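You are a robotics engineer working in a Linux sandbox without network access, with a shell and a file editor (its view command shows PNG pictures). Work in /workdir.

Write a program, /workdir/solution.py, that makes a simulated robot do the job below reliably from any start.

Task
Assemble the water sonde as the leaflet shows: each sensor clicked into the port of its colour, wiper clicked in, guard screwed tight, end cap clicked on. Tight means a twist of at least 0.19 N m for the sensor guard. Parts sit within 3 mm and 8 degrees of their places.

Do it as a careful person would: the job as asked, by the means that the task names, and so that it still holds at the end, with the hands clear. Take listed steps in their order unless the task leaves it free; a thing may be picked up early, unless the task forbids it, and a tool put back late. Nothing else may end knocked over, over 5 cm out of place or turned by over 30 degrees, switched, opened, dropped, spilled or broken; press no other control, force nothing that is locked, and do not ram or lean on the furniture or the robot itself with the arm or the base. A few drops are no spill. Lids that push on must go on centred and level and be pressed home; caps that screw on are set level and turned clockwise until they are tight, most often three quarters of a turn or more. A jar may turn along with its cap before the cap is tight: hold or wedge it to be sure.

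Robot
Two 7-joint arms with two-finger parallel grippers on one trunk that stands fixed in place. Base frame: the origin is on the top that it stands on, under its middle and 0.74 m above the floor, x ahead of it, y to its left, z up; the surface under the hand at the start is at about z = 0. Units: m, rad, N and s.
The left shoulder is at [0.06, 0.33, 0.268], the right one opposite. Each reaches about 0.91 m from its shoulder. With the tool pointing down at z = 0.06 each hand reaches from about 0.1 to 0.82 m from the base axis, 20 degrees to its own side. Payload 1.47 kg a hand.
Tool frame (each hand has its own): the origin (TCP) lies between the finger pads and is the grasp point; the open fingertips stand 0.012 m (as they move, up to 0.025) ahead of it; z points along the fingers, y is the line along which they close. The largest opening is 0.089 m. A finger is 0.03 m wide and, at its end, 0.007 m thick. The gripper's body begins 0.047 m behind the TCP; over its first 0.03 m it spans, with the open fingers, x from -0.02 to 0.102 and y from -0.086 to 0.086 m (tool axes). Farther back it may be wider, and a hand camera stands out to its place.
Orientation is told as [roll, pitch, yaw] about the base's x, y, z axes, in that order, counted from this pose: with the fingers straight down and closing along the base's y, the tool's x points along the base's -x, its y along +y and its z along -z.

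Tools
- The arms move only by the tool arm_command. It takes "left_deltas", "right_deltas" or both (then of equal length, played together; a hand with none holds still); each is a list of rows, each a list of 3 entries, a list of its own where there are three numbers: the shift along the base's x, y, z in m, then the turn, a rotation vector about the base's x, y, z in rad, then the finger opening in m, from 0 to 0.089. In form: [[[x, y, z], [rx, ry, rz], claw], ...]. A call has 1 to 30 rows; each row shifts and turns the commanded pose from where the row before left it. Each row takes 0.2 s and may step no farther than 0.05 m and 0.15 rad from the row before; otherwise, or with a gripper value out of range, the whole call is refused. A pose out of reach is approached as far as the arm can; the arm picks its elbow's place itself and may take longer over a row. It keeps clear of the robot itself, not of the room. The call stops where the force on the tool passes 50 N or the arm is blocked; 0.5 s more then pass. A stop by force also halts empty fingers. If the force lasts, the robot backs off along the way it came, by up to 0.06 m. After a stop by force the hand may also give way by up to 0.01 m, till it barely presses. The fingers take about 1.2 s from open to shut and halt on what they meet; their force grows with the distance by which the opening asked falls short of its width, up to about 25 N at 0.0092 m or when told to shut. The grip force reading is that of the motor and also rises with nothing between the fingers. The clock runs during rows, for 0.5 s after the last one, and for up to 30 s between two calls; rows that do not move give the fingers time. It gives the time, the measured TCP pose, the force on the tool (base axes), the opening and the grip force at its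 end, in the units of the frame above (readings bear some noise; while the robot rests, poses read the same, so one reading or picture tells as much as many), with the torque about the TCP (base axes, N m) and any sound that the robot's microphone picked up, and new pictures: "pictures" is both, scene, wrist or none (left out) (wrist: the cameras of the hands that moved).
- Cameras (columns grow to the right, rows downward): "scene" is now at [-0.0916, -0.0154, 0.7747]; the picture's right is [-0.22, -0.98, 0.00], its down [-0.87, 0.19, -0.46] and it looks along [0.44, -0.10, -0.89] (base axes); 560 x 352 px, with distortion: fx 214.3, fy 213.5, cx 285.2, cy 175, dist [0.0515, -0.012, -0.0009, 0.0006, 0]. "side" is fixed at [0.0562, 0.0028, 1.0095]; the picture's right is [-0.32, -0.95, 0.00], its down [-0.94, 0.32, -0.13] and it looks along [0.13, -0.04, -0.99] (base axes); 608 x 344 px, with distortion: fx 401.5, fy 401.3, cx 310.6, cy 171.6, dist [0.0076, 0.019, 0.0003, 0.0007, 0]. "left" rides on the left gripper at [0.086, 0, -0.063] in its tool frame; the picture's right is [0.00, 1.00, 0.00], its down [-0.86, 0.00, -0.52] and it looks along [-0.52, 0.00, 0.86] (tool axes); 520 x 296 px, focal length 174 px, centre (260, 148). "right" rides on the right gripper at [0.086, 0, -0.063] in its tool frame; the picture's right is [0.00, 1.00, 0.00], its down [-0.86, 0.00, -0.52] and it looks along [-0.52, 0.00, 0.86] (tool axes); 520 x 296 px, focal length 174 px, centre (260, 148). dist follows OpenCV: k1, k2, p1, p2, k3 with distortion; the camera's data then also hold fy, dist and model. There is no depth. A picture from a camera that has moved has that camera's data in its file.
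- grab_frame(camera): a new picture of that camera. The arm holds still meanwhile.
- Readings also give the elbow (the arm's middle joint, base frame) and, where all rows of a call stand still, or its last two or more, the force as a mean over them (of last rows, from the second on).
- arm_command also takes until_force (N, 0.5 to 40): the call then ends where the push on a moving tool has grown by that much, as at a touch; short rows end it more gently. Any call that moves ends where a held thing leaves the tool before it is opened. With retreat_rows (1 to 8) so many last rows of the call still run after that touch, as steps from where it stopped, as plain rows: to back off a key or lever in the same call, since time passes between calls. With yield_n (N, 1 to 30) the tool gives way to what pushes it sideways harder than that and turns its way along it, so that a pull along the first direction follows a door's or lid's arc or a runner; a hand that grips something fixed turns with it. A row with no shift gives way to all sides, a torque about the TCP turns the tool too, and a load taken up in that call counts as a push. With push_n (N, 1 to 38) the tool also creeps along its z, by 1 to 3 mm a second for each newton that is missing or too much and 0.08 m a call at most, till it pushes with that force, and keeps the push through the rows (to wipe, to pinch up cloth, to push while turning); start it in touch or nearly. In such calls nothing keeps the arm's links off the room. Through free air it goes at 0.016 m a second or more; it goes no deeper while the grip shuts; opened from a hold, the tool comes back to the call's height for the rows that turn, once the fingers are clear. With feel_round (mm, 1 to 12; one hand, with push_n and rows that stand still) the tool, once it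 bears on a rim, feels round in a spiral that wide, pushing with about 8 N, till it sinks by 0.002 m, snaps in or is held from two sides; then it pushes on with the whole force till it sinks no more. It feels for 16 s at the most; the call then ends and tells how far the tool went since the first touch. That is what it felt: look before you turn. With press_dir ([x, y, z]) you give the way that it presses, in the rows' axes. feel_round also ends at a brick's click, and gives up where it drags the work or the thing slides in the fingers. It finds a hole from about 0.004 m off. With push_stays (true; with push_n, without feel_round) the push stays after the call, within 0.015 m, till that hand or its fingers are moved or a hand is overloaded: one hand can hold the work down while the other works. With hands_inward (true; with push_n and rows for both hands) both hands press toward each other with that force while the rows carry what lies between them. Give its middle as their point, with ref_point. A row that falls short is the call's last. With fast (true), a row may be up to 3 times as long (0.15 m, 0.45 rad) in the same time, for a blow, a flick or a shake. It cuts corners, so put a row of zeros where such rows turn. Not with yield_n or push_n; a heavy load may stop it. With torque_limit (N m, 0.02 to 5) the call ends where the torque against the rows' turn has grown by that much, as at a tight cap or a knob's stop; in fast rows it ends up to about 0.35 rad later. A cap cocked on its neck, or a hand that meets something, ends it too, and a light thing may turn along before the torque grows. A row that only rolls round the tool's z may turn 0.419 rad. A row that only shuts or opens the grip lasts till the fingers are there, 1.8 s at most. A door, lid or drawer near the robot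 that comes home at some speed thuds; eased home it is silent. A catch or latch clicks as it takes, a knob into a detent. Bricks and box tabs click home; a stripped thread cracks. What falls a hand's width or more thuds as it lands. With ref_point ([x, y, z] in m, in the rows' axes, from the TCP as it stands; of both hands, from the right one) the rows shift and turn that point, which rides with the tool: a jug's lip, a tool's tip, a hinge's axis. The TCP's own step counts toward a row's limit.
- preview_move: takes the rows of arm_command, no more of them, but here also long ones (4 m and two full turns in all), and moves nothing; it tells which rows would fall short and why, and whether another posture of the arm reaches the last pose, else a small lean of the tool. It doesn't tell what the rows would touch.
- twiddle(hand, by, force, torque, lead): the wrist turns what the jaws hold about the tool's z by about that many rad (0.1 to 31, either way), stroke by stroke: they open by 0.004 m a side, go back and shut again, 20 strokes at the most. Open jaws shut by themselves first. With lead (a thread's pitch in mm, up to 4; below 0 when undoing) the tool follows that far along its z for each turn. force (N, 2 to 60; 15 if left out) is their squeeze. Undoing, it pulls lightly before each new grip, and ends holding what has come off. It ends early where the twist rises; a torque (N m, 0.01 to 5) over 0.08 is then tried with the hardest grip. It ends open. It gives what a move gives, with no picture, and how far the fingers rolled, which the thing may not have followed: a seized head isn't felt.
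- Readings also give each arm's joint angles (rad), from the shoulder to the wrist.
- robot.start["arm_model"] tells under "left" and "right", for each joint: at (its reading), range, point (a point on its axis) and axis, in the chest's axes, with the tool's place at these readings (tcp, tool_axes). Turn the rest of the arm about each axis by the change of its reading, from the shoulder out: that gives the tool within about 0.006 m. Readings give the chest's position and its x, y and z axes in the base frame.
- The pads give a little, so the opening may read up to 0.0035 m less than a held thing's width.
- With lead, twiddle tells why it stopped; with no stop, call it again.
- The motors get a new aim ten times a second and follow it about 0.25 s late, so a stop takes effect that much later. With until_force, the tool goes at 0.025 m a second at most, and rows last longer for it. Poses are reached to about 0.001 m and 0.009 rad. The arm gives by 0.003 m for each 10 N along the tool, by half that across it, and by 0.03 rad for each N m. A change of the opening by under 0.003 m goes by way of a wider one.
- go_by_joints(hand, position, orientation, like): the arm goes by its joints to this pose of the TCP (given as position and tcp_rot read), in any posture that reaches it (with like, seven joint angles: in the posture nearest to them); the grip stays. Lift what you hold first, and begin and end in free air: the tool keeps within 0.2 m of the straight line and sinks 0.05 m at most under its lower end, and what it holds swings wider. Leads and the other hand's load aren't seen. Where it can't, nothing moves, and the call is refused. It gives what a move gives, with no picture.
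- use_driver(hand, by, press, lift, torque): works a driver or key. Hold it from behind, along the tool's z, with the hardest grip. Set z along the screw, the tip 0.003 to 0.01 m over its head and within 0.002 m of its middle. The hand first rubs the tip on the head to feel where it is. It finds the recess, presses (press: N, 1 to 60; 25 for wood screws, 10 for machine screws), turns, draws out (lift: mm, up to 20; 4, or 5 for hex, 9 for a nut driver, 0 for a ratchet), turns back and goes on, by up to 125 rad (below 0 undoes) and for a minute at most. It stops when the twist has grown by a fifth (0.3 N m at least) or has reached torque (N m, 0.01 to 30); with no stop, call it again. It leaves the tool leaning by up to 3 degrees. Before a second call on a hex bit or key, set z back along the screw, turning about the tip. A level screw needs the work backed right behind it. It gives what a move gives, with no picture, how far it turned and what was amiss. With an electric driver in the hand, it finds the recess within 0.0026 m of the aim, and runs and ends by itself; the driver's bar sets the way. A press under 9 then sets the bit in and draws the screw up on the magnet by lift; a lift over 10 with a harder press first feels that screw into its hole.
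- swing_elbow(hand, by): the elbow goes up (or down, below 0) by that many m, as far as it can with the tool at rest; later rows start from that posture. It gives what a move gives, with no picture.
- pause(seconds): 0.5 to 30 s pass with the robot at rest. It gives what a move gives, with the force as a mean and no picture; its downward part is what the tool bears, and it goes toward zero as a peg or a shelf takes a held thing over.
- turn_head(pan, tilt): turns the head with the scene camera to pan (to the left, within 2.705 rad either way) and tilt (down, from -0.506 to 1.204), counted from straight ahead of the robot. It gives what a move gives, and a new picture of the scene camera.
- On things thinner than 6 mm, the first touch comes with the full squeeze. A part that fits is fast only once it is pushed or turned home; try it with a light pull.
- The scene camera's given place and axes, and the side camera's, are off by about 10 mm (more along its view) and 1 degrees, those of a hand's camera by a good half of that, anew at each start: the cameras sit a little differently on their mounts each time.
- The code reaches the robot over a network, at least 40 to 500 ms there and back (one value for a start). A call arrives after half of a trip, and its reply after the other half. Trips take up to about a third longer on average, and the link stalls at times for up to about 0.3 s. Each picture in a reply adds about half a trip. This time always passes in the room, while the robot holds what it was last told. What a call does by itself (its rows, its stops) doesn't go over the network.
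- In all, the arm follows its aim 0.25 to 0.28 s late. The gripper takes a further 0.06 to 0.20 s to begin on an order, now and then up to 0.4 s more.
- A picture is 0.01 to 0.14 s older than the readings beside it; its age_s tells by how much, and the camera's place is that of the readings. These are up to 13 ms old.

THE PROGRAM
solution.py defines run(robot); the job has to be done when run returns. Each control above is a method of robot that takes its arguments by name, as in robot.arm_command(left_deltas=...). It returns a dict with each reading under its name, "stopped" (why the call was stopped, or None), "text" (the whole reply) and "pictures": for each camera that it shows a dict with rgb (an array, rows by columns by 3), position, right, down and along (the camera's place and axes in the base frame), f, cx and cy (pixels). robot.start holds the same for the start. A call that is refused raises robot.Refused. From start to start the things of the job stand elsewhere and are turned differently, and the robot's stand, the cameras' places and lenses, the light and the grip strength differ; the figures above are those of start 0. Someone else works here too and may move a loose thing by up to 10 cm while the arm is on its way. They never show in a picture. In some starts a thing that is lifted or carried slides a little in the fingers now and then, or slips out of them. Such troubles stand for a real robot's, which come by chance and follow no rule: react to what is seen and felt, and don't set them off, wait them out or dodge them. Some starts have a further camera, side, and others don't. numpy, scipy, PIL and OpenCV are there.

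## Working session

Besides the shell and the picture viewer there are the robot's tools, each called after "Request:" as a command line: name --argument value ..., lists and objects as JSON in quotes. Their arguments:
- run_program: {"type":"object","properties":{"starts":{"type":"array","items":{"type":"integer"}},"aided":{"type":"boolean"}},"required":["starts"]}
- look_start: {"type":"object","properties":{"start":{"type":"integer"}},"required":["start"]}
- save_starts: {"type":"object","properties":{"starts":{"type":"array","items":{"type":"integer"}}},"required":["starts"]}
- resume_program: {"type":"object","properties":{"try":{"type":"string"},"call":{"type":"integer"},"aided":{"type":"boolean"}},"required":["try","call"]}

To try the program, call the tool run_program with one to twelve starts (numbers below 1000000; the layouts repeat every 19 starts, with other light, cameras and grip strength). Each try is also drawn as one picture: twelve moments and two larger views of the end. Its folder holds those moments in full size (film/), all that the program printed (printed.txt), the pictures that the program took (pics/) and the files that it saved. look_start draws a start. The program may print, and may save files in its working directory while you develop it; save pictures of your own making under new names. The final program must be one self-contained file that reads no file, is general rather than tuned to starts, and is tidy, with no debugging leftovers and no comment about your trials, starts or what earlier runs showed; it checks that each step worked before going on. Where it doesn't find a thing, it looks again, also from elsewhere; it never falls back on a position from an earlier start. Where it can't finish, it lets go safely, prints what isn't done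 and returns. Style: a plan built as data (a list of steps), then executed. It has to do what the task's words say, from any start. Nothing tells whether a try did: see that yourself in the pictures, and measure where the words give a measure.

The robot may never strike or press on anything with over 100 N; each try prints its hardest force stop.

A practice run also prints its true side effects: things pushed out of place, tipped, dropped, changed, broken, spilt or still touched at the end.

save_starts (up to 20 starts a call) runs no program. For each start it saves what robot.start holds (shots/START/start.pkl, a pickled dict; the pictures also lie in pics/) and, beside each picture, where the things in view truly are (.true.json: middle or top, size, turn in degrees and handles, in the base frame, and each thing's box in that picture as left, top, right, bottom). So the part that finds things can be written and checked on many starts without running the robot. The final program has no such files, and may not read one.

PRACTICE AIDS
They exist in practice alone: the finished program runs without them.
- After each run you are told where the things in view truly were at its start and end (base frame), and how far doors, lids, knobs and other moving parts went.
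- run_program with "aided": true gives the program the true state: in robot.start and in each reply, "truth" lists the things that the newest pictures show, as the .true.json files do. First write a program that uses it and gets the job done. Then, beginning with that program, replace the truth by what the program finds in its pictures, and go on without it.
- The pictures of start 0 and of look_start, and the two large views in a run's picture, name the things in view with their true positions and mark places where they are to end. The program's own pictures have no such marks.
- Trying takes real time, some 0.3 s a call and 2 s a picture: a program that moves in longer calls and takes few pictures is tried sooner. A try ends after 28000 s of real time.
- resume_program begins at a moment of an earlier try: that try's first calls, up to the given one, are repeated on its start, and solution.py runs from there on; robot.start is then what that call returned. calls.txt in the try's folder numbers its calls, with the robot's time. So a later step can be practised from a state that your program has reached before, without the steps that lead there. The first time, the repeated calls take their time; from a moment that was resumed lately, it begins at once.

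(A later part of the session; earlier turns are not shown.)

```bash
cd /workdir; cat src/a_geometry.py src/b_parts.py
```

```text
"""Assembles the water sonde: four sensors, the wiper, the guard and the end cap.

Every part is found with the hand cameras, which are first calibrated on the coloured
ports of the sonde body.  Lengths are in metres, angles in radians, forces in newtons.
"""
import contextlib
import functools
import itertools
import math
from collections.abc import Callable
from dataclasses import dataclass, replace

import cv2
import numpy as np
from scipy import ndimage
from scipy.optimize import least_squares
from scipy.spatial.distance import cdist
from scipy.spatial.transform import Rotation

# ---------------------------------------------------------------------------- geometry

X, Y, Z = np.eye(3)
ZERO = np.zeros(3)
FINGERS_DOWN = np.diag([-1.0, 1.0, -1.0])
norm = np.linalg.norm


def unit(v):
    return v / np.maximum(norm(v, axis=-1, keepdims=True), 1e-12)


def turn(rotvec):
    return cv2.Rodrigues(np.asarray(rotvec, float))[0]


def rotvec_of(matrix):
    return Rotation.from_matrix(matrix).as_rotvec()


def angle_between(a, b):
    return math.atan2(norm(np.cross(a, b)), np.dot(a, b))


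def swing(a, b):
    """The shortest rotation that takes direction a to direction b."""
    normal = np.cross(a, b)
    if norm(normal) < 1e-9:
        normal = np.cross(a, X if abs(a[0]) < 0.9 else Y)
    return turn(unit(normal) * angle_between(a, b))


def wrapped(angle):
    return (angle + math.pi) % (2 * math.pi) - math.pi


def heading(angles):
    """Level unit vectors at these angles."""
    return np.stack([np.cos(angles), np.sin(angles), np.zeros_like(angles)], -1)


def round_the_clock(count):
    return np.arange(count) * 2 * math.pi / count


class Pose:
    """A rigid frame with origin p whose axes are the columns of R."""

    def __init__(self, p=ZERO, R=np.eye(3)):
        self.p, self.R = np.array(p, float), np.array(R, float)

    def __matmul__(self, other):
        return Pose(self.p + self.R @ other.p, self.R @ other.R)

    @property
    def axis(self):
        return self.R[:, 2]

    def inverse(self):
        return Pose(-self.R.T @ self.p, self.R.T)

    def to_world(self, points):
        return np.asarray(points) @ self.R.T + self.p

    def to_local(self, points):
        return (np.asarray(points) - self.p) @ self.R

    def shifted(self, shift):
        return Pose(self.p + shift, self.R)

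    def turned(self, rotvec, centre):
        R = turn(rotvec)
        return Pose(centre + R @ (self.p - centre), R @ self.R)

    def backed(self, distance):
        """Drawn back along its own z axis."""
        return self.shifted(-distance * self.axis)

    def spun(self, angle):
        """Turned about its own z axis."""
        return Pose(self.p, self.R @ turn(angle * Z))

    def toward(self, other, share):
        return Pose(self.p + share * (other.p - self.p),
                    turn(share * rotvec_of(other.R @ self.R.T)) @ self.R)

    def gap(self, other):
        """Distance and angle to another pose."""
        return norm(other.p - self.p), norm(rotvec_of(other.R @ self.R.T))


def slide(a, b):
    """One length for how far a small thing has moved and turned between two poses."""
    distance, angle = a.gap(b)
    return max(distance, 0.03 * angle)


def pointing_down(yaw, lean=0.0, roll=0.0):
    """Tool axes for downward fingers, leant about the closing line and rolled across it."""
    return turn(yaw * Z) @ FINGERS_DOWN @ turn(lean * Y) @ turn(roll * X)


class Chain:
    """Kinematics of one arm."""

    MARGINS = np.array([0.3, 0.08, 0.0, 0.05, 0.3, 0.08, 0.7])
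    FREE = [0, 1, 3, 4, 5, 6]

    def __init__(self, start, side):
        model = start["arm_model"][side]
        chest = Pose(start["chest position"], np.array(start["chest axes"]).T)
        self.at = np.array(model["at"])
        self.low, self.high = np.array(model["range"]).T
        self.points = chest.to_world(model["point"])
        self.axes = unit(np.array(model["axis"]) @ chest.R.T)
        self.tool = chest @ Pose(model["tcp"], np.array(model["tool_axes"]).T)
        self.shoulder = self.points[0]

    def forward(self, joints):
        """The tool's pose, and a point and the axis of each joint."""
        frame, points, axes = Pose(), [], []
        for point, axis, change in zip(self.points, self.axes, joints - self.at):
            points.append(frame.to_world(point))
            axes.append(frame.R @ axis)
            frame = frame.turned(axes[-1] * change, points[-1])
        return frame @ self.tool, np.array(points), np.array(axes)

    def links(self, joints):
        """Points along the arm, from the elbow to the back of the gripper."""
        tool, points, _ = self.forward(joints)
        corners = [points[3], points[5], points[6], tool.to_world(-0.15 * Z)]
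        return np.vstack([np.linspace(a, b, 7) for a, b in itertools.pairwise(corners)])

    def solve(self, pose):
        """Joint angles for this tool pose with the elbow up, or None if out of easy reach."""
        reach = pose.p - 0.25 * pose.axis - self.shoulder
        bearing = math.atan2(reach[1], reach[0])
        joints = np.array([bearing * self.axes[0, 2], -0.3, 0.0, 2.3, 0.0, 1.1, 0.0])
        first, _, axes = self.forward(joints)
        twist = rotvec_of(swing(pose.axis, first.axis) @ pose.R @ first.R.T)
        joints[6] = twist @ axes[6]
        for _ in range(40):
            tool, points, axes = self.forward(joints)
            error = np.r_[pose.p - tool.p, 0.3 * rotvec_of(pose.R @ tool.R.T)]
            if norm(error) < 2e-4:
                joints[6] = wrapped(joints[6])
                inside = (joints > self.low + self.MARGINS) & (joints < self.high - self.MARGINS)
                return joints if inside.all() else None
            slopes = np.hstack([np.cross(axes, tool.p - points), 0.3 * axes])[self.FREE]
            step = np.linalg.solve(slopes @ slopes.T + 1e-5 * np.eye(6), slopes @ error)
            joints[self.FREE] += step * min(1.0, 0.35 / abs(step).max())
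        return None


# ---------------------------------------------------------------------------- the kit

HUES = {"red": 0, "copper": 21, "yellow": 50, "green": 138, "blue": 226}  # degrees
SENSOR_LENGTHS = {"green": 0.067, "red": 0.073, "yellow": 0.079, "blue": 0.085}
BOARD_HEIGHT = 0.010
FACE_HEIGHT = 0.108  # of the face that holds the ports
PORT_CIRCLE = 0.0165
PORT_RING = (0.0049, 0.0078)
STUB = 0.011  # so deep a sensor or the wiper sits in its port or in the rack
GUARD_DEPTH = 0.012  # so far under the face the guard's foot is when it is screwed home
THREAD_PITCH = 0.002
THREAD_TURNS = 2
GUARD_LENGTH = 0.118
CAP_PLUG = 0.006


@dataclass(frozen=True)
class Drum:
    """A cylinder between two heights on the z axis."""

    low: float
    high: float
    radius: float
    colour: str = "any"


BODY = [Drum(-0.098, -0.082, 0.070), Drum(-0.082, -0.060, 0.036), Drum(-0.060, 0.0, 0.0295)]
RACK = [Drum(-0.005, STUB - 0.002, 0.019)]  # its stretch round one hole


@dataclass
class Solid:
    """Drums on a common axis, at some pose."""

    pose: Pose
    drums: list

    def sizes(self):
        return np.array([(d.low, d.high, d.radius) for d in self.drums]).T[:, :, None]

    def distance(self, points):
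        """How far outside the solid each point lies."""
        local = self.pose.to_local(points)
        low, high, radius = self.sizes()
        beside = norm(local[..., :2], axis=-1) - radius
        beyond = np.maximum(low - local[..., 2], local[..., 2] - high)
        outside = np.hypot(np.maximum(beside, 0), np.maximum(beyond, 0))
        return (outside + np.minimum(np.maximum(beside, beyond), 0)).min(0)

    def clearance(self, points):
        """The least distance from the solid of points that rise straight up from where they are."""
        low, high, _ = self.sizes()
        flat = self.pose.axis * (X + Y)
        abreast = np.clip((points - self.pose.p) @ flat / max(flat @ flat, 1e-9), low, high)
        rise = np.maximum(self.pose.p[2] + abreast * self.pose.axis[2] - points[:, 2], 0)
        return self.distance(points + rise[..., None] * Z).min()

    def rims(self):
        """Points round both ends of every drum."""
        spokes = heading(round_the_clock(16))
        return self.pose.to_world(np.vstack(
            [spokes * d.radius + height * Z for d in self.drums for height in (d.low, d.high)]))

    def first_hit(self, eye, points):
        """For rays from the eye through the points: the first drum met (or -1) and its distance."""
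        rays, eye = unit(points - eye) @ self.pose.R + 1e-12, self.pose.to_local(eye)
        low, high, radius = self.sizes()
        a, b = (rays[:, :2] ** 2).sum(1), rays[:, :2] @ eye[:2]
        square = b * b - a * (eye[:2] @ eye[:2] - radius ** 2)
        root = np.sqrt(np.maximum(square, 0))
        ends = (low - eye[2]) / rays[:, 2], (high - eye[2]) / rays[:, 2]
        enter = np.maximum((-b - root) / a, np.minimum(*ends))
        leave = np.minimum((-b + root) / a, np.maximum(*ends))
        depth = np.where((square > 0) & (0 < enter) & (enter < leave), enter, np.inf)
        return np.where(np.isfinite(depth.min(0)), depth.argmin(0), -1), depth.min(0)

    def outline(self, eye):
        """The colour borders that the eye sees: points, outward normals and the colour inside."""
        local_eye = self.pose.to_local(eye)
        bearing, distance = math.atan2(local_eye[1], local_eye[0]), norm(local_eye[:2])
        points, tangents, owners = [], [], []
        for index, drum in enumerate(self.drums):
            spokes = heading(round_the_clock(max(16, round(drum.radius * 2000))))
            curves = [(spokes * drum.radius + height * Z, np.cross(Z, spokes))
                      for height in (drum.low, drum.high)]
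            if distance > 1.1 * drum.radius:
                line = np.arange(drum.low + 0.002, drum.high - 0.001, 0.0025)[:, None] * Z
                flanks = heading(bearing + np.array([-1, 1]) * math.acos(drum.radius / distance))
                curves += [(line + flank * drum.radius, 0 * line + Z) for flank in flanks]
            for curve, tangent in curves:
                points.append(curve)
                tangents.append(tangent)
                owners += [index] * len(curve)
        points = self.pose.to_world(np.vstack(points))
        normals = unit(np.cross(points - eye, np.vstack(tangents) @ self.pose.R.T))
        behind, ahead = (self.first_hit(eye, points + shift * normals)[0] for shift in (-1e-4, 1e-4))
        reverse = behind != owners
        normals[reverse] *= -1
        inside, outside = np.where(reverse, ahead, behind), np.where(reverse, behind, ahead)
        colours = np.array([d.colour for d in self.drums] + ["none"])
        inner, outer = colours[inside], colours[outside]
        distinct = (outer == "none") | ((inner != "black") & (outer != "bars") & (inner != outer))
        keep = (inside == owners) & (inner != "any") & (inner != "bars") & distinct
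        return points[keep], normals[keep], inner[keep]


@dataclass(eq=False)
class Part:
    """A loose part.  Its frame has the origin at the foot and z toward the top."""

    name: str
    colour: str
    drums: list
    width: float  # where it is gripped
    bite: float  # how far down from the top the fingertips reach
    gap: float  # air wanted between the part and each open finger
    push: float  # force with which it is put in its place
    plunge: float  # how deep it goes into its place
    waists: tuple = ()  # heights at which it may be gripped when it lies, the best first
    trifles: tuple = (0.003, 0.0, 0.0)  # for each try, the slide in the fingers that is ignored
    clicks: bool = True
    arm: Solid = None  # a piece that stands out along the part's x
    pose: Pose = None  # where it was last seen
    seat: Pose = None  # where it is to be put
    holder: Pose = None  # where it stood in the rack
    seated: bool = False

    @property
    def length(self):
        return self.drums[-1].high

    @property
    def radius(self):
        return max(d.radius for d in self.drums)

    @property
    def plumb(self):
        """The tilt that is too slight to be told from standing upright."""
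        return 0.003 / self.length

    @property
    def stands(self):
        return self.pose.axis[2] > 0.7

    @property
    def wide(self):
        """The opening with which the fingers come down round it."""
        return self.width + 2 * self.gap

    @property
    def loose(self):
        """The opening with which they leave it."""
        return self.width + self.gap

    @property
    def painted(self):
        """The drums that make up its bulk and show its colour."""
        return [d for d in self.drums
                if d.colour in (self.colour, "bars") and d.radius > self.radius / 2]

    def middle(self, pose):
        return pose.to_world(self.length / 2 * Z)

    def top(self, pose):
        return pose.to_world(self.length * Z)

    def bottom(self, pose):
        """The height of its lowest point."""
        return min(solid.rims()[:, 2].min() for solid in self.solids(pose))

    def solids(self, pose):
        trunk = [Solid(pose, self.drums)]
        return trunk + [Solid(pose @ self.arm.pose, self.arm.drums)] if self.arm else trunk


def make_parts():
    """The loose parts by name."""
    stub = Drum(0.0, STUB, 0.0035)
    parts = [Part(f"{colour} sensor", colour,
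                  [stub, Drum(STUB, 0.020, 0.0066), Drum(0.020, top - 0.0055, 0.0066, colour),
                   Drum(top - 0.0055, top - 0.0007, 0.0066, "black"),
                   Drum(top - 0.0002, top, 0.0035, "pale")],
                  width=0.014, bite=0.015, gap=0.008, push=10, plunge=STUB,
                  waists=(top - 0.044, 0.012, top - 0.025, top - 0.005))
             for colour, top in SENSOR_LENGTHS.items()]
    parts += [
        Part("wiper", "black",
             [stub, Drum(STUB, 0.089, 0.0055, "black"), Drum(0.089, 0.105, 0.007, "black")],
             width=0.015, bite=0.015, gap=0.008, push=10, plunge=STUB, waists=(0.058, 0.04, 0.07),
             arm=Solid(Pose(0.095 * Z, swing(Z, X)), [Drum(0.005, 0.0212, 0.0033, "black")])),
        Part("guard", "copper",
             [Drum(0.0, 0.0275, 0.0293, "copper"), Drum(0.0275, 0.0875, 0.028, "bars"),
              Drum(0.0875, GUARD_LENGTH, 0.0294, "copper")],
             width=0.059, bite=0.033, gap=0.013, push=6, plunge=GUARD_DEPTH,
             waists=(0.057,), trifles=(0.002, 0.0, 0.0), clicks=False),
        Part("end cap", "black",
             [Drum(0.0, 0.007, 0.024, "black"), Drum(0.007, 0.0105, 0.0295, "black"),
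              Drum(0.0105, 0.028, 0.0102, "black")],
             width=0.022, bite=0.0135, gap=0.010, push=22, plunge=CAP_PLUG, trifles=(0.006,))]
    return {part.name: part for part in parts}


# ---------------------------------------------------------------------------- the gripper

WIDE_OPEN = 0.089
LENS = np.array([0.086, 0.0, -0.063])  # the hand camera's place in the tool frame


def fingertip(opening):
    """How far the fingertips stand ahead of the TCP; they swing on links as they open."""
    return math.sqrt(0.055 ** 2 - (opening / 2 - 0.009) ** 2) - 0.030


def gripper_boxes(opening):
    """Boxes that hold the fingers, the housing and the camera, as ranges along the tool's axes."""
    tip, pad = fingertip(opening), opening / 2
    finger = [(0.015, 0.0075, tip - 0.012, tip), (0.016, 0.012, tip - 0.036, tip - 0.012),
              (0.016, 0.024, tip - 0.048, tip - 0.036), (0.019, 0.042, -0.077, tip - 0.048)]
    boxes = [((-half, half), (side * pad, side * (pad + thickness)), (back, front))
             for half, thickness, back, front in finger for side in (-1, 1)]
    return boxes + [((-0.02, 0.02), (-0.03, 0.03), (-0.077, -0.047)),
                    ((0.06, 0.104), (-0.047, 0.047), (-0.077, -0.047)),
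                    ((-0.04, 0.104), (-0.06, 0.06), (-0.16, -0.077))]


@functools.cache
def gripper_points(opening):
    """Points all over the gripper's surface, in the tool frame."""
    points = []
    for box in gripper_boxes(opening):
        step = 0.004 if box[2][1] > -0.005 else 0.007 if box[2][1] > -0.04 else 0.013
        counts = [math.ceil(abs(b - a) / step) + 1 for a, b in box]
        grid = np.stack(np.meshgrid(*(np.linspace(a, b, n) for (a, b), n in zip(box, counts)),
                                    indexing="ij"), -1)
        surface = np.ones(counts, bool)
        surface[1:-1, 1:-1, 1:-1] = False
        points.append(grid[surface])
    return np.vstack(points)


def gripper_sweep(*openings):
    return np.vstack([gripper_points(opening) for opening in openings])
```

```bash
cd /workdir; cat src/c_vision.py; cat dev/hook.py dev/exp5.py
```

```text
# ---------------------------------------------------------------------------- seeing

class Picture:
    """A hand camera's picture.  Its pose follows that hand's calibration."""

    def __init__(self, data, hand, grippers):
        axes = np.column_stack([data["right"], data["down"], data["along"]])
        self.stated = Pose(data["position"], turn(rotvec_of(axes)))
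        self.hand = hand
        self.grippers = grippers  # pose and opening of each
        self.focus = data["f"]
        self.centre = np.array([data["cx"], data["cy"]]) - 0.5
        rgb = data["rgb"].astype(np.float32) + 6
        self.rgb = rgb / np.median((rgb / rgb.mean(2, keepdims=True))[::4, ::4], (0, 1))
        red, green, blue = cv2.split(self.rgb)
        self.tint = red - (green + blue) / 2 + 0.866j * (green - blue)
        self.brightness = (self.rgb.max(2) + self.rgb.mean(2)) / 2
        self.maps = {}

    @property
    def pose(self):
        return self.stated.shifted(self.hand.bias) @ self.hand.camera_error

    def project(self, points):
        local = self.pose.to_local(points)
        return self.centre + self.focus * local[..., :2] / np.maximum(local[..., 2:], 1e-3)

    def open_view(self):
        """1 for the pixels that no gripper hides, else 0."""
        mask = np.pad(np.ones_like(self.brightness[3:-3, 3:-3]), 3)
        for tool, opening in self.grippers:
            for box in gripper_boxes(opening):
                corners = tool.to_world(list(itertools.product(*box)))
                if self.pose.to_local(corners)[:, 2].min() > 0.01:
                    hull = cv2.convexHull(self.project(corners).round().astype(np.int32))
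                    cv2.fillConvexPoly(mask, hull, 0)
        return cv2.erode(mask, np.ones((5, 5)))

    def strength(self, colour):
        """An image that rises in step with the amount of this colour."""
        if colour not in self.maps:
            if colour in HUES:
                amount = (self.tint * np.exp(-1j * math.radians(HUES[colour]))).real
            else:
                amount = self.brightness if colour == "pale" else -self.brightness - abs(self.tint)
            self.maps[colour] = amount.astype(np.float32)
        return self.maps[colour]

    def evidence(self, colour):
        """How much each pixel looks like this colour, whatever the light."""
        if colour == "black":
            return np.log(-400 / cv2.GaussianBlur(self.strength(colour), (0, 0), 0.8))
        tint = self.tint * np.exp(-1j * math.radians(HUES[colour])) / (self.rgb.max(2) + 12)
        stray = np.maximum(abs(tint.imag) - 0.03, 0)
        return np.clip((tint.real - 3.5 * stray) / 0.4, 0, 1).astype(np.float32)


def sample(image, pixels):
    pixels = np.clip(pixels, -9, 9999).astype(np.float32)
    values = cv2.remap(image, pixels[..., 0], pixels[..., 1], cv2.INTER_LINEAR)
    return values.reshape(pixels.shape[:-1] + image.shape[2:])


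def level_grid(centre, reach, step):
    xs, ys = (np.arange(-round(r / step), round(r / step) + 1) * step
              for r in np.broadcast_to(reach, 2))
    return centre + xs[:, None, None] * X + ys[None, :, None] * Y


def band(inner, outer, reach, step):
    radius = norm(level_grid(ZERO, reach, step), axis=-1)
    return np.clip(np.minimum(radius - inner, outer - radius) / step + 0.5, 0, 1)


def contrast_map(image, inside, around):
    """At each place, the image's mean under one mask less its mean under the other."""
    return cv2.filter2D(image, -1, inside / inside.sum() - around / around.sum())


def peak(values):
    return np.unravel_index(values.argmax(), values.shape)


def see_ports(picture, near, reach):
    """Where the four coloured rings appear on the level plane through near, or None."""
    def ring_map(colour, grid, step):
        ring = band(*PORT_RING, 0.011, step)
        top_view = sample(picture.evidence(colour), picture.project(grid))
        return contrast_map(top_view, ring, band(-1, 0.0105, 0.011, step) - ring)

    coarse = level_grid(near, reach, 0.001)
    maps = {colour: ring_map(colour, coarse, 0.001) for colour in SENSOR_LENGTHS}
    circle = np.uint8(band(PORT_CIRCLE - 0.002, PORT_CIRCLE + 0.002, 0.02, 0.001) > 0.5)
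    weakest = ndimage.gaussian_filter(np.min([cv2.dilate(m, circle) for m in maps.values()], 0), 1)
    if weakest.max() < 0.04:
        return None
    on_circle = abs(norm(coarse - coarse[peak(weakest)], axis=-1) - PORT_CIRCLE) < 0.005
    rings = []
    for colour, response in maps.items():
        fine = level_grid(coarse[peak(response * on_circle)], 0.0125, 0.0001)
        rings.append(fine[peak(ring_map(colour, fine, 0.0001))])
    return np.array(rings)


def calibrate(hand, sightings):
    """Sets the hand's camera error from pairs of a picture and the rings seen in it.

    Returns the places of the ports and the typical miss in pixels.
    """
    seen = [(picture, picture.project(rings)) for picture, rings in sightings]

    def ports(values):
        return np.column_stack([values[6:14].reshape(4, 2), np.full(4, values[14])])

    def misses(values):
        hand.camera_error = Pose(values[:3], turn(values[3:6]))
        return np.concatenate([(p.project(ports(values)) - pixels).ravel() for p, pixels in seen])

    def weighed(values):
        return np.r_[misses(values) / 0.3, values[:3] / 0.01, values[3:6] / 0.02]

    guess = np.median([rings for _, rings in sightings], 0)
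    best = least_squares(weighed, np.r_[np.zeros(6), guess[:, :2].ravel(), guess[0, 2]],
                         loss="soft_l1", x_scale=0.001).x
    return ports(best), np.percentile(abs(misses(best)), 75)


@dataclass
class Edges:
    """Points of a part's outline in one picture, and the borders found near them."""

    picture: Picture
    points: np.ndarray
    across: np.ndarray  # unit normals in the picture
    offsets: np.ndarray  # pixels along these to the border
    weights: np.ndarray  # how clear the border is, from 0 to 1


def find_edges(picture, solid, screens, reach):
    """Looks for the solid's outline within reach of where it should be; screens may hide it."""
    eye = picture.pose.p
    points, normals, colours = solid.outline(eye)
    if not len(points):
        return None
    distances = norm(points - eye, axis=1)
    seen = sample(picture.open_view, picture.project(points)) > 0.5
    for screen in screens:
        seen &= screen.first_hit(eye, points)[1] > distances - 0.001
    if not seen.any():
        return None
    points, normals, colours = points[seen], normals[seen], colours[seen]
    pixels = picture.project(points)
    across = unit(picture.project(points + 1e-4 * normals) - pixels)

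    reach = max(2.0, reach * picture.focus / distances.mean())
    step = reach / 24
    half = max(3, round(0.75 / step))
    steps = np.arange(-24 - half, 25 + half) * step
    lines = pixels[:, None] + steps[:, None] * across[:, None]

    def fall(image, lines):
        profile = sample(image, lines)
        return profile[:, :-2 * half] - profile[:, 2 * half:]

    slope = norm(fall(picture.rgb, lines), axis=2) / math.sqrt(3)
    for colour in set(colours):
        rows = colours == colour
        slope[rows] *= np.maximum(fall(picture.strength(colour), lines[rows]), 0)
    slope = ndimage.gaussian_filter1d(np.sqrt(slope), half / 2, axis=1)
    slope *= slope >= ndimage.maximum_filter1d(slope, 5, axis=1)
    slope *= sample(picture.open_view, lines[:, half:-half]) > 0.5
    slope[:, [0, -1]] = 0
    steps = steps[half:-half]
    best = (slope * np.exp(-(steps / reach) ** 2)).argmax(1)
    contrast = slope[np.arange(len(best)), best]
    return Edges(picture, points, across, steps[best], np.clip((contrast - 2) / 8, 0, 1))


def part_edges(part, pose, pictures, screens, reach):
    solids = part.solids(pose)
    found = [find_edges(picture, solid, screens + [s for s in solids if s is not solid], reach)
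             for picture in pictures for solid in solids]
    found = [edges for edges in found if edges]
    return found if sum(len(edges.points) for edges in found) >= 20 else []


def support(part, pose, pictures, screens):
    """The share of the part's outline at this pose that the pictures bear out."""
    found = part_edges(part, pose, pictures, screens, 0)
    return np.concatenate([e.weights * np.exp(-e.offsets ** 2) for e in found] or [[0]]).mean()


def fit(part, pose, pictures, screens, slides=np.eye(3), turns=np.eye(3), leeway=0.01):
    """Moves the part, along and about the given axes, till its outline matches the pictures.

    Returns the pose and its support.
    """
    lever = 0.04
    total = np.zeros(len(slides) + len(turns))
    widest = min(leeway * 1.5, 0.004 + 0.35 * part.radius)
    for reach in widest * np.array([1, 0.7, 0.5, 0.3, 0.15, 0, 0]):
        found = part_edges(part, pose, pictures, screens, reach)
        if not found:
            return pose, 0.0
        centre, slopes, scales = part.middle(pose), [], []
        for e in found:
            motions = [*slides, *(np.cross(axis, e.points - centre) / lever for axis in turns)]
            flows = [e.picture.project(e.points + 1e-4 * m) - e.picture.project(e.points)
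                     for m in motions]
            slopes.append((np.array(flows) * e.across).sum(2).T / 1e-4)
            scales.append(reach * e.picture.focus / norm(e.points - e.picture.pose.p, axis=1))
        slopes, scales = np.vstack(slopes), np.maximum(np.concatenate(scales), 2.0)
        misses = offsets = np.concatenate([e.offsets for e in found])
        weights = np.concatenate([e.weights for e in found])
        for strictness in (1, 2, 4, 4):
            weighed = slopes.T * weights / (1 + (misses * strictness / scales) ** 2) ** 2
            move = np.linalg.solve(weighed @ slopes + np.eye(len(total)) / leeway ** 2,
                                   weighed @ offsets - total / leeway ** 2)
            misses = offsets - slopes @ move
        total += move
        pose = pose.turned(move[len(slides):] @ turns / lever, centre)
        pose = pose.shifted(move[:len(slides)] @ slides)
    return pose, np.mean(weights * np.exp(-misses ** 2))


def resting_poses(part):
    """The ways in which the part may stand or lie, with its middle over the origin."""
    yield Pose(BOARD_HEIGHT * Z)
    if part.length > 2 * part.radius:
        for axis in heading(round_the_clock(36)[:18]):
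            yield Pose((BOARD_HEIGHT / 2 + part.radius) * Z - part.length / 2 * axis, swing(Z, axis))


def likely_poses(part, pictures, near, reach, count, possible):
    """Rough, possible poses at which the pictures show the part's colour in about its shape."""
    step = 0.002
    grid = level_grid(near * (X + Y), reach, step)
    evidence = [p.evidence(part.colour) * p.open_view for p in pictures]
    too_broad = np.ones((round((2.4 * part.radius + 0.012) / step),) * 2)

    def vote(image, pixels):
        return np.tanh(2 * cv2.morphologyEx(sample(image, pixels), cv2.MORPH_TOPHAT, too_broad))

    @functools.cache
    def top_view(height):
        pixels = [p.project(grid + height * Z) for p in pictures]
        votes = sum(map(vote, evidence, pixels))
        return votes / (0.3 + sum(sample(p.open_view, at) for p, at in zip(pictures, pixels)))

    standing, lying = [], []
    patch = level_grid(ZERO, part.length / 2 + part.radius + 0.01, step)
    for pose in resting_poses(part):
        along = np.linspace(part.painted[0].low, part.painted[-1].high, 7)[1::2, None] * Z
        maps = []
        for height in set(pose.to_world(along)[:, 2].round(3)):
            outside = Solid(pose, part.painted).distance(patch.reshape(-1, 3) + height * Z)
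            outside = outside.reshape(patch.shape[:2])
            maps.append(contrast_map(top_view(height), outside < 0, abs(outside - 0.008) < 0.005))
        score = np.mean(maps, 0)
        tops = (score >= ndimage.maximum_filter(score, 15)) & (score > 0.1)
        (standing if pose.axis[2] > 0.5 else lying).extend(
            (value, pose.shifted(place)) for value, place in zip(score[tops], grid[tops]))
    for poses in (standing, lying):
        kept = []
        for _, pose in sorted(poses, key=lambda entry: -entry[0]):
            if len(kept) == count:
                break
            if all(norm(part.middle(pose) - other) > 0.02 for other in kept) and possible(part, pose):
                kept.append(part.middle(pose))
                yield pose


def topness(part, pose, pictures):
    """How much the end of a sensor or the guard that this pose calls its top looks like it.

    A sensor has a black cap there, and the guard a knurl.
    """
    marks = []
    for picture in pictures:
        eye = pose.to_local(picture.pose.p)
        spokes = heading(math.atan2(eye[1], eye[0]) + np.linspace(-0.8, 0.8, 120))
        knurled = part.colour == "copper"
        depths = np.linspace(0.008, 0.022, 15) if knurled else np.linspace(0.002, 0.005, 4)
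        pixels = picture.project(
            pose.to_world(spokes * part.radius + (part.length - depths)[:, None, None] * Z))
        shade = np.log(sample(picture.brightness, pixels) + 1).mean(0)
        ripple = ndimage.gaussian_filter1d(shade, 1.5) - ndimage.gaussian_filter1d(shade, 4)
        hidden = sample(picture.open_view, pixels).min() < 0.5
        marks.append(np.nan if hidden else np.log(np.median(abs(ripple)) + 0.002) if knurled
                     else -shade.mean())
    return np.array(marks)


def match(part, rough, pictures, screens):
    """Fits the part from a rough pose that may be the wrong way round; returns pose and support."""
    def upended(pose):
        return pose @ Pose((part.painted[0].low + part.painted[-1].high) * Z, turn(math.pi * X))

    bare = replace(part, arm=None)
    centred = fit(bare, rough, pictures, screens, slides=np.array([X, Y]), turns=Z[None])[0]
    pose, share = max((fit(bare, start, pictures, screens) for start in (rough, centred)),
                      key=lambda found: found[1])
    lies = abs(pose.axis[2]) < 0.7
    if part.arm:
        starts = [pose.spun(angle) for angle in round_the_clock(60)]
        if lies:
            level = pose.spun(math.atan2(-pose.R[2, 0], pose.R[2, 1]))
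            starts = [end.spun(angle).shifted(shift * pose.axis) for end in (level, upended(level))
                      for angle in round_the_clock(2) for shift in np.linspace(-0.02, 0.02, 21)]
        head = replace(part, drums=part.drums[-1:])
        best = max(starts, key=lambda start: support(head, start, pictures, screens))
        pose, share = fit(part, best, pictures, screens, leeway=0.002)
        return pose, (share + support(head, pose, pictures, screens)) / 2 if lies else share
    if lies and part.colour in HUES:
        if np.nansum(topness(part, upended(pose), pictures) - topness(part, pose, pictures)) > 0:
            return fit(part, upended(pose), pictures, screens)
    return pose, share


def settled(part, pose, pictures, screens):
    """The fitted pose, made exactly upright or level if it is so as far as can be told."""
    for axis, turns in ((Z, Z[None]), (unit(pose.axis * (X + Y)), np.array([Z, pose.axis]))):
        if angle_between(pose.axis, axis) < part.plumb:
            pose = pose.turned(rotvec_of(swing(pose.axis, axis)), part.middle(pose))
            return fit(part, pose, pictures, screens, turns=turns, leeway=0.002)[0]
    return pose


def pose_in_fingers(part, pose, tool, pictures, screens):
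    """The pose to which a held part has slid, if the pictures clearly favour it over this one."""
    def merit(found):
        return found[1] - 4 * slide(pose, found[0])

    pads = tool.to_world((fingertip(part.width) - part.bite / 2) * Z)
    closing_line = tool.R[:, 1]
    starts = [pose.turned(tilt * closing_line, pads).shifted(drop * (closing_line[2] * closing_line - Z))
              for tilt in np.linspace(-1.2, 1.2, 25) for drop in (0.0, 0.007)]
    slid, share = max((fit(part, start, pictures, screens, tool.R.T[::2], tool.R.T[1:2], 0.005)
                       for start in starts), key=merit)
    unmoved = fit(part, pose, pictures, screens, leeway=0.0003)[1]
    return slid if share > max(0.45, unmoved + 0.12) else pose


# ======== development hook ========
import pickle as _pk, time as _time, traceback as _tb
np.set_printoptions(precision=1, suppress=True, linewidth=200)
_N={'green sensor':'salinity sensor','red sensor':'acidity sensor','yellow sensor':'turbidity sensor','blue sensor':'oxygen sensor','wiper':'wiper','guard':'sensor guard','end cap':'end cap'}
_T={}; _S={'t':0,'n':0,'pics':[],'events':[],'job':None}
_LOG=open('dev.log','w')
def _log(*a): print('%6.1f c%d p%d'%(_S['t'],_S['n'],len(_S['pics'])),*a,file=_LOG,flush=True)
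class _Spy:
    def __init__(s,r): s.r=r; s.start=r.start; s.Refused=r.Refused; _T.update({t['name']:t for t in r.start.get('truth',[])})
    def __getattr__(s,k):
        def f(**kw):
            if k=='arm_command' and _S.get('peek'): kw=dict(kw,pictures='wrist')
            rep=getattr(s.r,k)(**kw); _S['n']+=1; _S['t']=rep.get('t',_S['t'])
            _T.update({t['name']:t for t in rep.get('truth',[]) or []})
            if rep.get('heard'): _log('   heard',rep['heard'])
            if rep.get('stopped') and 'asked' not in rep['stopped']: _log('   STOP',rep['stopped'])
            for kk in rep:
                if 'out of reach' in kk: _log('   ',kk[:6],rep[kk])
            for side in('left','right'):
                if side+'_force' in rep and norm(rep[side+'_force'])>14: _log('   FORCE',side,rep[side+'_force'])
                if side+'_elbow' in rep and norm(np.array(rep[side+'_elbow'][:2])-[-0.06,0])<0.22: _log('   ELBOW',side,rep[side+'_elbow'])
            return rep
        return f
def _err(part,pose):
    t=_T.get(_N[part.name]); m=part.middle(pose)+(0.0075*pose.R[:,0] if part.arm else 0)
    s='at %s tilt %.1f'%((m*1e3).round(),math.degrees(angle_between(pose.axis,Z)))
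    if part.arm: s+=' yaw %.0f'%math.degrees(math.atan2(pose.R[1,0],pose.R[0,0]))
    return s+(' | err %s T%s Y%s'%((m-t['centre'])*1e3,t['tilt'],t['yaw']) if t else '')
def _event(kind,part,pose,n): _S['events'].append((kind,part.name,pose.p,pose.R,len(_S['pics'])-n,len(_S['pics']),{q.name:(q.pose.p,q.pose.R) for q in _S['job'].parts.values() if q.pose}))
def _wrap(cls,name,after,before=None):
    old=getattr(cls,name)
    def new(self,*a,**k):
        b=before(self,*a) if before else None
        r=old(self,*a,**k); after(self,r,b,*a); return r
    setattr(cls,name,new)
_init=Picture.__init__
def _pinit(self,data,hand,grippers):
    _init(self,data,hand,grippers); _S['pics'].append((dict(data),hand.side,[(g.p,g.R,o) for g,o in grippers],dict(_T)))
Picture.__init__=_pinit
_fit=fit
def fit(*a,**k):
    r=_fit(*a,**k); _S.setdefault('fits',[]).append(r); return r
def _clear(*a): _S['fits']=[]
_wrap(Job,'sightings',lambda s,r,b,part,pics,*a:(_log('  see',part.name,' '.join('%.2f'%q for p,q in r[:3]),_err(part,r[0][0]) if r else ''),r and _event('see',part,r[0][0],len(pics))))
_wrap(Job,'find',lambda s,r,b,part:_log('  found',part.name,_err(part,part.pose)))
_wrap(Job,'gone',lambda s,r,b,part,pics:(_log('  there',part.name,'%.2f'%_S['fits'][-1][1] if _S['fits'] else 'hidden'),_event('there',part,part.pose,len(pics))),_clear)
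def _insp(s,r,b,hand,*a):
    p,q=max(_S['fits'][:-1],key=lambda f:f[1]-4*slide(b,f[0]))
    _log('  inspect q%.2f/%.2f foot moved'%(q,_S['fits'][-1][1]),(p.p-b.p)@hand.pose.R*1e3,'rot %.1f'%(rotvec_of(p.R@b.R.T)@hand.pose.R[:,1]*57.3),'TAKEN' if r else '',_err(hand.load,hand.load_pose)); _event('inspect',hand.load,p,2); _event('held',hand.load,b,2)
_wrap(Job,'inspect',_insp,lambda s,hand,*a:(_clear(),hand.load_pose)[1])
_wrap(Job,'check_seat',lambda s,r,b,part:(_log('  seat q%.2f'%_S['fits'][-1][1],part.name,(part.middle(_S['fits'][-1][0])-part.middle(part.seat))*1e3,_err(part,_S['fits'][-1][0])),_event('seat',part,_S['fits'][-1][0],len(_S['pics'])-b)),lambda *a:len(_S['pics']))
_wrap(Hand,'press_into',lambda hand,r,b,goal,*a:_log('  put',r,(hand.load_pose.p-goal.p)*1e3,'F',hand.reading('force'),_err(hand.load,hand.load_pose)))
_wrap(Hand,'feel_round',lambda hand,r,b,*a:_log('  FEEL',(hand.load_pose.p-hand.load.seat.p)*1e3,'F',hand.reading('force'),_err(hand.load,hand.load_pose)))
_wrap(Hand,'lift_off',lambda hand,r,b:r or _log('  FAST',hand.reading('force')))
_wrap(Hand,'twist',lambda hand,r,b:_S.setdefault('tw',[]).append(r))
_wrap(Job,'screw_stroke',lambda s,r,b,hand:r and _log('  stroke',hand.side,'%.1f rad'%s.screwed,np.array(_S['tw'])*100,_T.get('sonde body',{}).get('yaw')),lambda *a:_S.update(tw=[]))
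_wrap(Hand,'grasp',lambda s,r,b,part,*a:_log('  grasp',s.side,'rot',s.reading('tcp_rot')*57.3,'q',s.reading('joint angles'),'open',s.reading('opening'),'foot',s.hold.p*1e3,'F',s.reading('force'),_err(part,s.load_pose)))
_wrap(Job,'hand_over',lambda s,r,b,h:_log('  HANDOVER',h.side,r))
_wrap(Job,'unload',lambda s,r,b,h:_log('  UNLOADED',h.side))
_cal=calibrate
def calibrate(hand,sg):
    r=_cal(hand,sg); _log('  cal',hand.side,len(sg),r[0].mean(0)*1e3,'miss %.2f'%r[1],hand.camera_error.p*1e3); return r
_hinit=Hitch.__init__
def _h(self,*a): _hinit(self,*a); _log('HITCH',*a)
Hitch.__init__=_h
def _stepper(st):
    def f(job,*a): _S['job']=job; _log(st.words); return getattr(job,st.action.__name__)(*a)
    return replace(st,action=f)
PLAN=[_stepper(st) for st in PLAN]
_run=run
def run(robot):
    try: _run(_Spy(robot))
    except Exception as e: _log(_tb.format_exc()); print("CRASH",repr(e))
    finally:
        j=_S['job']; _log('END')
        _pk.dump((_S['pics'],_S['events'],{h.side:(h.bias,h.camera_error.p,h.camera_error.R) for h in j.hands},j.bench.face and (j.bench.face.p,j.bench.face.R)),open('dev.pkl','wb'))


import random as _rnd
_play=Hand.play
def _p(self,poses,stride=0.04,**o):
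    part=self.load
    if 'victims' not in _S: _S['victims']=[_rnd.choice(list(_N)[:4]),_rnd.choice(['wiper','guard','guard']),'end cap']
    if part and stride==0.04 and len(poses)>3 and part.name in _S['victims']:
        _S['victims'].remove(part.name)
        rows=self.rows(poses,stride); k=_rnd.choice([1,2,_rnd.randint(1,min(len(rows),25)),_rnd.randint(1,min(len(rows),25))])
        self.send_rows([r[0] for r in rows[:k]]+[[[0,0,0],[0,0,0],part.width+0.006]]*2); self.aim=rows[k-1][1]
        _log('DROP',part.name,k,len(rows),self.load_pose.p*1e3)
        return _play(self,[self.aim.shifted(0.001*Z)]*8)
    return _play(self,poses,stride,**o)
Hand.play=_p
```

```bash
cd /workdir; cat runs/020_start5/printed.txt | cut -c1-200; grep -n "" runs/020_start5/dev.log | grep -n -i -B12 -A3 "meet the other" | cut -c1-260 | head -60
```

```text
While trying to click the red sensor into the red port: the red sensor slipped out of the fingers.
While trying to set the guard on its thread: the guard slipped out of the fingers.
While trying to set the guard on its thread: the left hand fell short: out of reach.
While trying to set the guard on its thread: the left hand fell short: out of reach.
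While trying to set the guard on its thread: the left hand fell short: out of reach.
While trying to set the guard on its thread: the left hand fell short: out of reach.
While trying to set the guard on its thread: the left hand fell short: out of reach.
While trying to set the guard on its thread: the left hand fell short: out of reach.
Not done: set the guard on its thread; screw the guard tight; click the end cap on; take the hands away.
93-93: 675.0 c290 p92 set the guard on its thread
94-94: 693.0 c297 p95   see guard 0.82 0.82 0.21 at [ 274. -127.   70.] tilt 0.2 | err [0.3 0.4 0.6] T0 Y149.0
95-95: 693.0 c297 p95   found guard at [ 274. -127.   70.] tilt 0.0 | err [0.4 0.4 0.6] T0 Y149.0
96-96: 700.9 c300 p96   there guard 0.90
97-97: 704.3 c302 p97   there guard 0.87
98-98: 707.6 c304 p98   there guard 0.82
99-99: 715.4 c310 p99   there guard 0.87
100-100: 718.0 c311 p99   grasp right rot [   0.2    0.  -134.3] q [ 0.3 -0.5  0.5  2.8  0.3  0.8 -0.3] open 0.0588 foot [ -0.1   0.  106.1] F [ 0.2 -0.8  0.5] at [ 275. -127.   70.] tilt 0.2 | err [ 1.  -0.2  0.9] T0 Y149.0
101-101: 724.2 c313 p99 DROP guard 13 16 [261.2 -22.  225.3]
102-102: 727.8 c314 p99 HITCH the guard slipped out of the fingers
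103-103: 739.1 c318 p99 set the guard on its thread
104-104: 754.5 c324 p102   see guard 0.87 0.42 0.27 at [ 97. -93.  31.] tilt 90.5 | err [-0.2  0.8  1.3] T90 Y172.0
105:105: 769.4 c326 p102     left h row 30 (row 30: the arm would meet the other arm; short by 0.033 m and 0.0 rad)
106-106: 769.4 c326 p102 HITCH the left hand fell short: out of reach
107-107: 781.4 c330 p102 set the guard on its thread
108:108: 788.9 c331 p102     left h row 30 (row 30: the arm would meet the other arm; short by 0.036 m and 0.0 rad)
109-109: 788.9 c331 p102 HITCH the left hand fell short: out of reach
110-110: 801.0 c335 p102 set the guard on its thread
111:111: 808.5 c336 p102     left h row 30 (row 30: the arm would meet the other arm; short by 0.034 m and 0.0 rad)
112-112: 808.5 c336 p102 HITCH the left hand fell short: out of reach
113-113: 820.6 c340 p102 set the guard on its thread
114:114: 828.0 c341 p102     left h row 30 (row 30: the arm would meet the other arm; short by 0.033 m and 0.0 rad)
115-115: 828.0 c341 p102 HITCH the left hand fell short: out of reach
116-116: 840.0 c345 p102 set the guard on its thread
117:117: 847.5 c346 p102     left h row 30 (row 30: the arm would meet the other arm; short by 0.032 m and 0.0 rad)
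118-118: 847.5 c346 p102 HITCH the left hand fell short: out of reach
119-119: 859.5 c350 p102 set the guard on its thread
120:120: 867.0 c351 p102     left h row 30 (row 30: the arm would meet the other arm; short by 0.029 m and 0.0 rad)
121-121: 867.0 c351 p102 HITCH the left hand fell short: out of reach
122-122: 879.0 c355 p102 END
```

```bash
cd /workdir; cat dev/t22.py | head -50; cat dev/t8.py | head -40; sed -n 320,332p runs/020_start5/calls.txt | cut -c1-300
```

```text
import sys; __name__='x'; exec(open('/workdir/dev/t8.py').read())
# random lying poses: is there a side grip, and a meeting?
rng=np.random.default_rng(int(sys.argv[1])); T=pickle.load(open(FILES[1],'rb'))[0]['scene']['truth']
def setup(bx,by,name):
    T['sonde body']['centre']=[bx,by,0]; T['sensor guard']['centre']=[bx+0.05,by-0.25,0.069]; T['end cap']['centre']=[bx+.15,by-0.15,0.024]
    job=scene(T); b=job.bench
    for h in job.hands: h.aim=h.home
    for p in b.parts.values():
        if p.name==name: return job,b,p
        p.pose=p.seat; p.seated=True
if sys.argv[0].endswith('t22.py'):
  for i in range(int(sys.argv[3])):
    bx,by=rng.choice([.252,.302]),rng.choice([-.095,-.045,.005,.055,.105]); name=rng.choice(sys.argv[2].split(','))
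    job,b,p=setup(bx,by,name)
    while True:
        c=np.array([bx+rng.uniform(-.15,.17),by+(rng.uniform(-.45,.3) if name=='guard' else rng.uniform(0,.33)),0.01+p.radius]); ax=heading(rng.uniform(0,6.28))
        p.pose=Pose(c,np.column_stack([np.cross(Z,ax),Z,ax])).backed(p.length/2)
        if b.room(np.linspace(p.pose.p,p.top(p.pose),9),but=p)>p.radius: break
    t=time.time(); ch=b.side_grip(p); out='%s b%s c%s a%.0f'%(name[:3],(np.r_[bx,by]*100).round(),(c[:2]*100).round(),math.degrees(math.atan2(ax[1],ax[0])))
    if ch:
        h,g=ch; h.load=p; h.hold=g.inverse()@p.pose; m=b.meeting(h,p,h.hold)
        out+=' %s %s'%(h.side[0],eul(g))+(' ok' if m else ' NOMEET')
    else: out+=' NOGRIP %.0f'%(1e3*b.room(p.middle(p.pose)[None],but=p))
    print(out.replace('. ',' ').replace('.]',']').replace('  ',' '),'%.0fs'%(time.time()-t),flush=True)
exec(open('/workdir/dev/load.py').read())
st=pickle.load(open('/workdir/shots/0/start.pkl','rb'))
import sys
def scene(T):
    job=Job(types.SimpleNamespace(start=st)); b=job.bench
    c=np.array([*T['sonde body']['centre'][:2],0.108]); k=0.01167
    b.place_sonde(c+k*np.array([[-1,-1,0],[-1,1,0],[1,1,0],[1,-1,0]]))
    for n,dy in(('green sensor',.119),('yellow sensor',.157),('wiper',.195),('blue sensor',.233),('red sensor',.271)):
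        p=b.parts[n]; p.pose=p.holder=Pose([c[0],c[1]+dy,0.015],b.face.R); b.fixtures.append(Solid(p.holder,RACK))
    g=T['sensor guard']; ax=Z if g['tilt']<10 else (-X if g['centre'][0]<0.2 else -Y)
    b.parts['guard'].pose=Pose(np.array(g['centre'])-0.059*ax,swing(Z,ax))
    g=T['end cap']; ax=turn(X*math.radians(g['tilt']))@Z
    b.parts['end cap'].pose=Pose(np.array(g['centre'])-0.014*ax,swing(Z,ax))
    return job
def eul(p): return (Rotation.from_matrix(p.R@FINGERS_DOWN).as_euler('xyz')*57.3).round()
if __name__=='__main__':
  for f in FILES:
    job=scene(pickle.load(open(f,'rb'))[0]['scene']['truth']); b=job.bench; out=f.split('/')[-2]
    for p in b.parts.values():
        t=time.time(); goals=([p.seat] if p.pose.axis[2]>0.7 else [])+b.rests(p)
        for i,g in enumerate(goals):
            if ch:=b.transfer(p,g): break
        if ch:
            h,grip=ch; tool,c=b.placing(h,p,grip.inverse()@p.pose,g)
            out+=' |%s %s%d %s>%s %.0fs'%(p.name[:2],h.side[0],i,eul(grip),eul(tool),time.time()-t)
        else: out+=' |%s NONE'%p.name
        p.pose=p.seat; p.seated=True
    print(out.replace('. ',' ').replace('.]',']').replace('-0 ','0 ').replace('  ',' ').replace('  ',' ').replace('[ 0 0','[').replace('[0 0','['),flush=True)
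320 745.0 s grab_frame
321 749.7 s arm_command
322 749.9 s grab_frame
323 754.5 s arm_command
324 754.7 s grab_frame
325 762.7 s arm_command
326 769.4 s arm_command
327 771.6 s pause
328 773.8 s pause
329 780.5 s arm_command
330 781.4 s arm_command
331 788.9 s arm_command
332 791.1 s pause
```

```bash
cd /workdir; grep -n "" runs/020_start15/dev.log | sed -n '/set the guard/,$p' | cut -c1-230 | head -60
```

```text
94: 699.8 c293 p94 set the guard on its thread
95: 718.5 c300 p97   see guard 0.75 0.75 0.18 at [ 393. -243.   68.] tilt 0.2 | err [-0.1 -0.2 -0.7] T0 Y137.0
96: 718.5 c300 p97   found guard at [ 393. -243.   68.] tilt 0.0 | err [-0.2 -0.2 -0.7] T0 Y137.0
97: 726.8 c303 p98   there guard 0.71
98: 730.4 c305 p99   there guard 0.73
99: 733.9 c307 p100   there guard 0.77
100: 742.1 c313 p101   there guard 0.79
101: 744.4 c314 p101   grasp right rot [  -0.4   -0.3 -165.3] q [-0.2 -0.3  0.4  2.6  0.2  0.7 -0.1] open 0.0583 foot [  1.    0.  105.6] F [0.6 0.3 0. ] at [ 393. -243.   69.] tilt 0.4 | err [-0.2  0.2 -0.4] T0 Y137.0
102: 751.7 c316 p101 DROP guard 15 18 [328.9 -34.2 223.4]
103: 755.3 c317 p101 HITCH the guard slipped out of the fingers
104: 767.1 c321 p101 set the guard on its thread
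105: 781.4 c327 p104   see guard 0.81 0.13 0.12 at [ 301. -153.   38.] tilt 89.2 | err [-0.  -1.3 -2. ] T90 Y61.0
106: 790.3 c328 p104    ELBOW right [-0.1258, -0.2022, 0.4648]
107: 798.0 c333 p107   see guard 0.82 0.81 0.26 at [ 301. -153.   39.] tilt 89.4 | err [ 0.4 -0.7 -1.4] T90 Y61.0
108: 798.0 c333 p107   found guard at [ 301. -153.   38.] tilt 90.0 | err [ 0.3 -0.7 -1.5] T90 Y61.0
109: 815.2 c336 p108   there guard 0.96
110: 820.6 c338 p109   there guard 0.82
111: 825.9 c340 p110   there guard 0.93
112: 833.0 c345 p111   there guard hidden
113: 835.5 c346 p111   grasp right rot [  0.4 -45.9 -29.5] q [-0.3 -0.7  1.6  2.9 -0.2  0.4 -1.2] open 0.0551 foot [ 51.2  -0.  -27.8] F [-1.4  2.5  4.6] at [ 302. -151.   39.] tilt 90.0 | err [-0.3  1.3  0.1] T90 Y61.0
114: 850.0 c348 p111    heard thud
115: 850.0 c348 p111    STOP stopped in row 23 (right hand): the held thing left the tool; the commanded pose is now the measured one
116: 850.0 c348 p111 HITCH the guard slipped out of the fingers
117: 852.3 c349 p111    heard thud
118: 862.2 c353 p111 set the guard on its thread
119: 873.8 c359 p114   see guard 0.09 0.08 at [ 200. -130.   70.] tilt 22.5 | err [ 36.9 308.7  39.7] T90 Y25.0
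120: 891.2 c365 p116   see guard 0.75 0.27 0.23 at [ 170. -431.   36.] tilt 91.5 | err [6.6 7.8 5.5] T90 Y25.0
121: 899.0 c366 p116    ELBOW right [-0.0864, -0.1857, 0.485]
122: 907.5 c371 p119   see guard 0.84 0.84 0.40 at [ 163. -439.   29.] tilt 90.4 | err [-0.3  0.4 -1.5] T90 Y25.0
123: 907.5 c371 p119   found guard at [ 163. -439.   29.] tilt 90.0 | err [-0.2  0.3 -1.4] T90 Y25.0
124: 923.6 c374 p120   there guard 0.91
125: 929.0 c376 p121   there guard 0.94
126: 934.5 c378 p122   there guard 0.85
127: 942.9 c384 p123   there guard hidden
128: 945.3 c385 p123   grasp right rot [ -0.1 -31.4 115. ] q [-0.6 -0.2 -0.4  2.9  0.   1.   0.2] open 0.056 foot [ 50.2  -0.  -25.8] F [ 0.   0.  -0.2] at [ 163. -439.   29.] tilt 90.0 | err [ 0.8 -0.  -0.4] T90 Y25.0
129: 974.4 c391 p125   inspect q0.68/0.62 foot moved [-0.7  0.  -1.3] rot 0.4  at [ 396. -131.  290.] tilt 38.7 | err [ 1.1  0.7 -0.7] T39 Y40.0
130: 991.0 c394 p125   grasp left rot [ 13.4  36.9 139.8] q [ 0.2 -0.3  0.7  2.2  0.6  0.5 -0.3] open 0.0592 foot [ -0.2   0.  105.8] F [-3.1 -1.5  2.5] at [ 396. -131.  291.] tilt 39.1 | err [-0.6  0.9  1. ] T39 Y39.0
131:1003.1 c398 p125   HANDOVER right True
132:1015.9 c403 p127   inspect q0.80/0.67 foot moved [0.3 0.  1. ] rot -0.6 TAKEN at [305.   7. 284.] tilt 0.4 | err [ 0.7 -0.2  0.2] T0 Y13.0
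133:1028.4 c408 p129   inspect q0.78/0.85 foot moved [0.3 0.  0.1] rot 0.4  at [304.   8. 285.] tilt 0.1 | err [ 0.4 -0.3  0.4] T0 Y13.0
134:1044.9 c414 p129   put True [ 0.6 -0.9  4.1] F [ 0.1 -0.6 -2.6] at [302.   4. 159.] tilt 0.2 | err [ 0.2 -1.   0.3] T0 Y13.0
135:1050.3 c416 p129 screw the guard tight
136:1240.8 c509 p129   stroke right 12.6 rad [  1.3 -13.3  22.3  25.   19.7  31.   30.   56. ] -90.0
137:1260.9 c517 p132   seat q0.83 guard [-0.8 -0.5 -0.7] at [301.   4. 155.] tilt 0.6 | err [-0.9 -0.8 -0.5] T0 Y13.0
138:1260.9 c517 p132 click the end cap on
139:1279.4 c524 p135   see end cap 0.76 0.75 0.13 at [ 268. -211.   24.] tilt 3.2 | err [ 0.8 -0.4  0.2] T0 Y121.0
140:1279.4 c524 p135   found end cap at [ 267. -211.   24.] tilt 0.0 | err [0.5 0.  0.2] T0 Y121.0
141:1288.2 c527 p136   there end cap 0.80
142:1293.5 c529 p137   there end cap 0.79
143:1298.7 c531 p138   there end cap 0.73
144:1307.0 c537 p139   there end cap 0.52
145:1309.3 c538 p139   grasp right rot [   0.2  -11.3 -149.7] q [ 0.  -0.3  0.5  2.9  0.2  0.7 -0.2] open 0.022 foot [ 5.8  0.  41.7] F [ 0.2 -0.1  0.6] at [ 267. -211.   24.] tilt 0.2 | err [0.5 0.4 0.3] T0 Y121.0
146:1315.3 c540 p139    heard thud
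147:1315.3 c540 p139 DROP end cap 11 14 [305.9 -36.  237.2]
148:1318.5 c541 p139 HITCH the end cap slipped out of the fingers
149:1330.3 c545 p139 click the end cap on
150:1343.3 c551 p142   see end cap 0.11 0.08 0.00 at [468. -20.  29.] tilt 11.5 | err [-53.9 123.4   1.4] T49 Y-173.0
151:1360.3 c557 p144   see end cap 0.37 0.30 0.16 at [ 528. -145.   20.] tilt 7.4 | err [ 6.1 -2.2 -8. ] T49 Y-173.0
152:1371.8 c563 p146   see end cap 0.36 0.33 0.15 at [182. 207.  27.] tilt 2.9 | err [-339.5  349.5   -0.6] T49 Y-173.0
153:1380.9 c569 p148   see end cap 0.36 0.33 0.11 at [239. 296.  25.] tilt 21.1 | err [-282.8  438.9   -2.8] T49 Y-173.0
```

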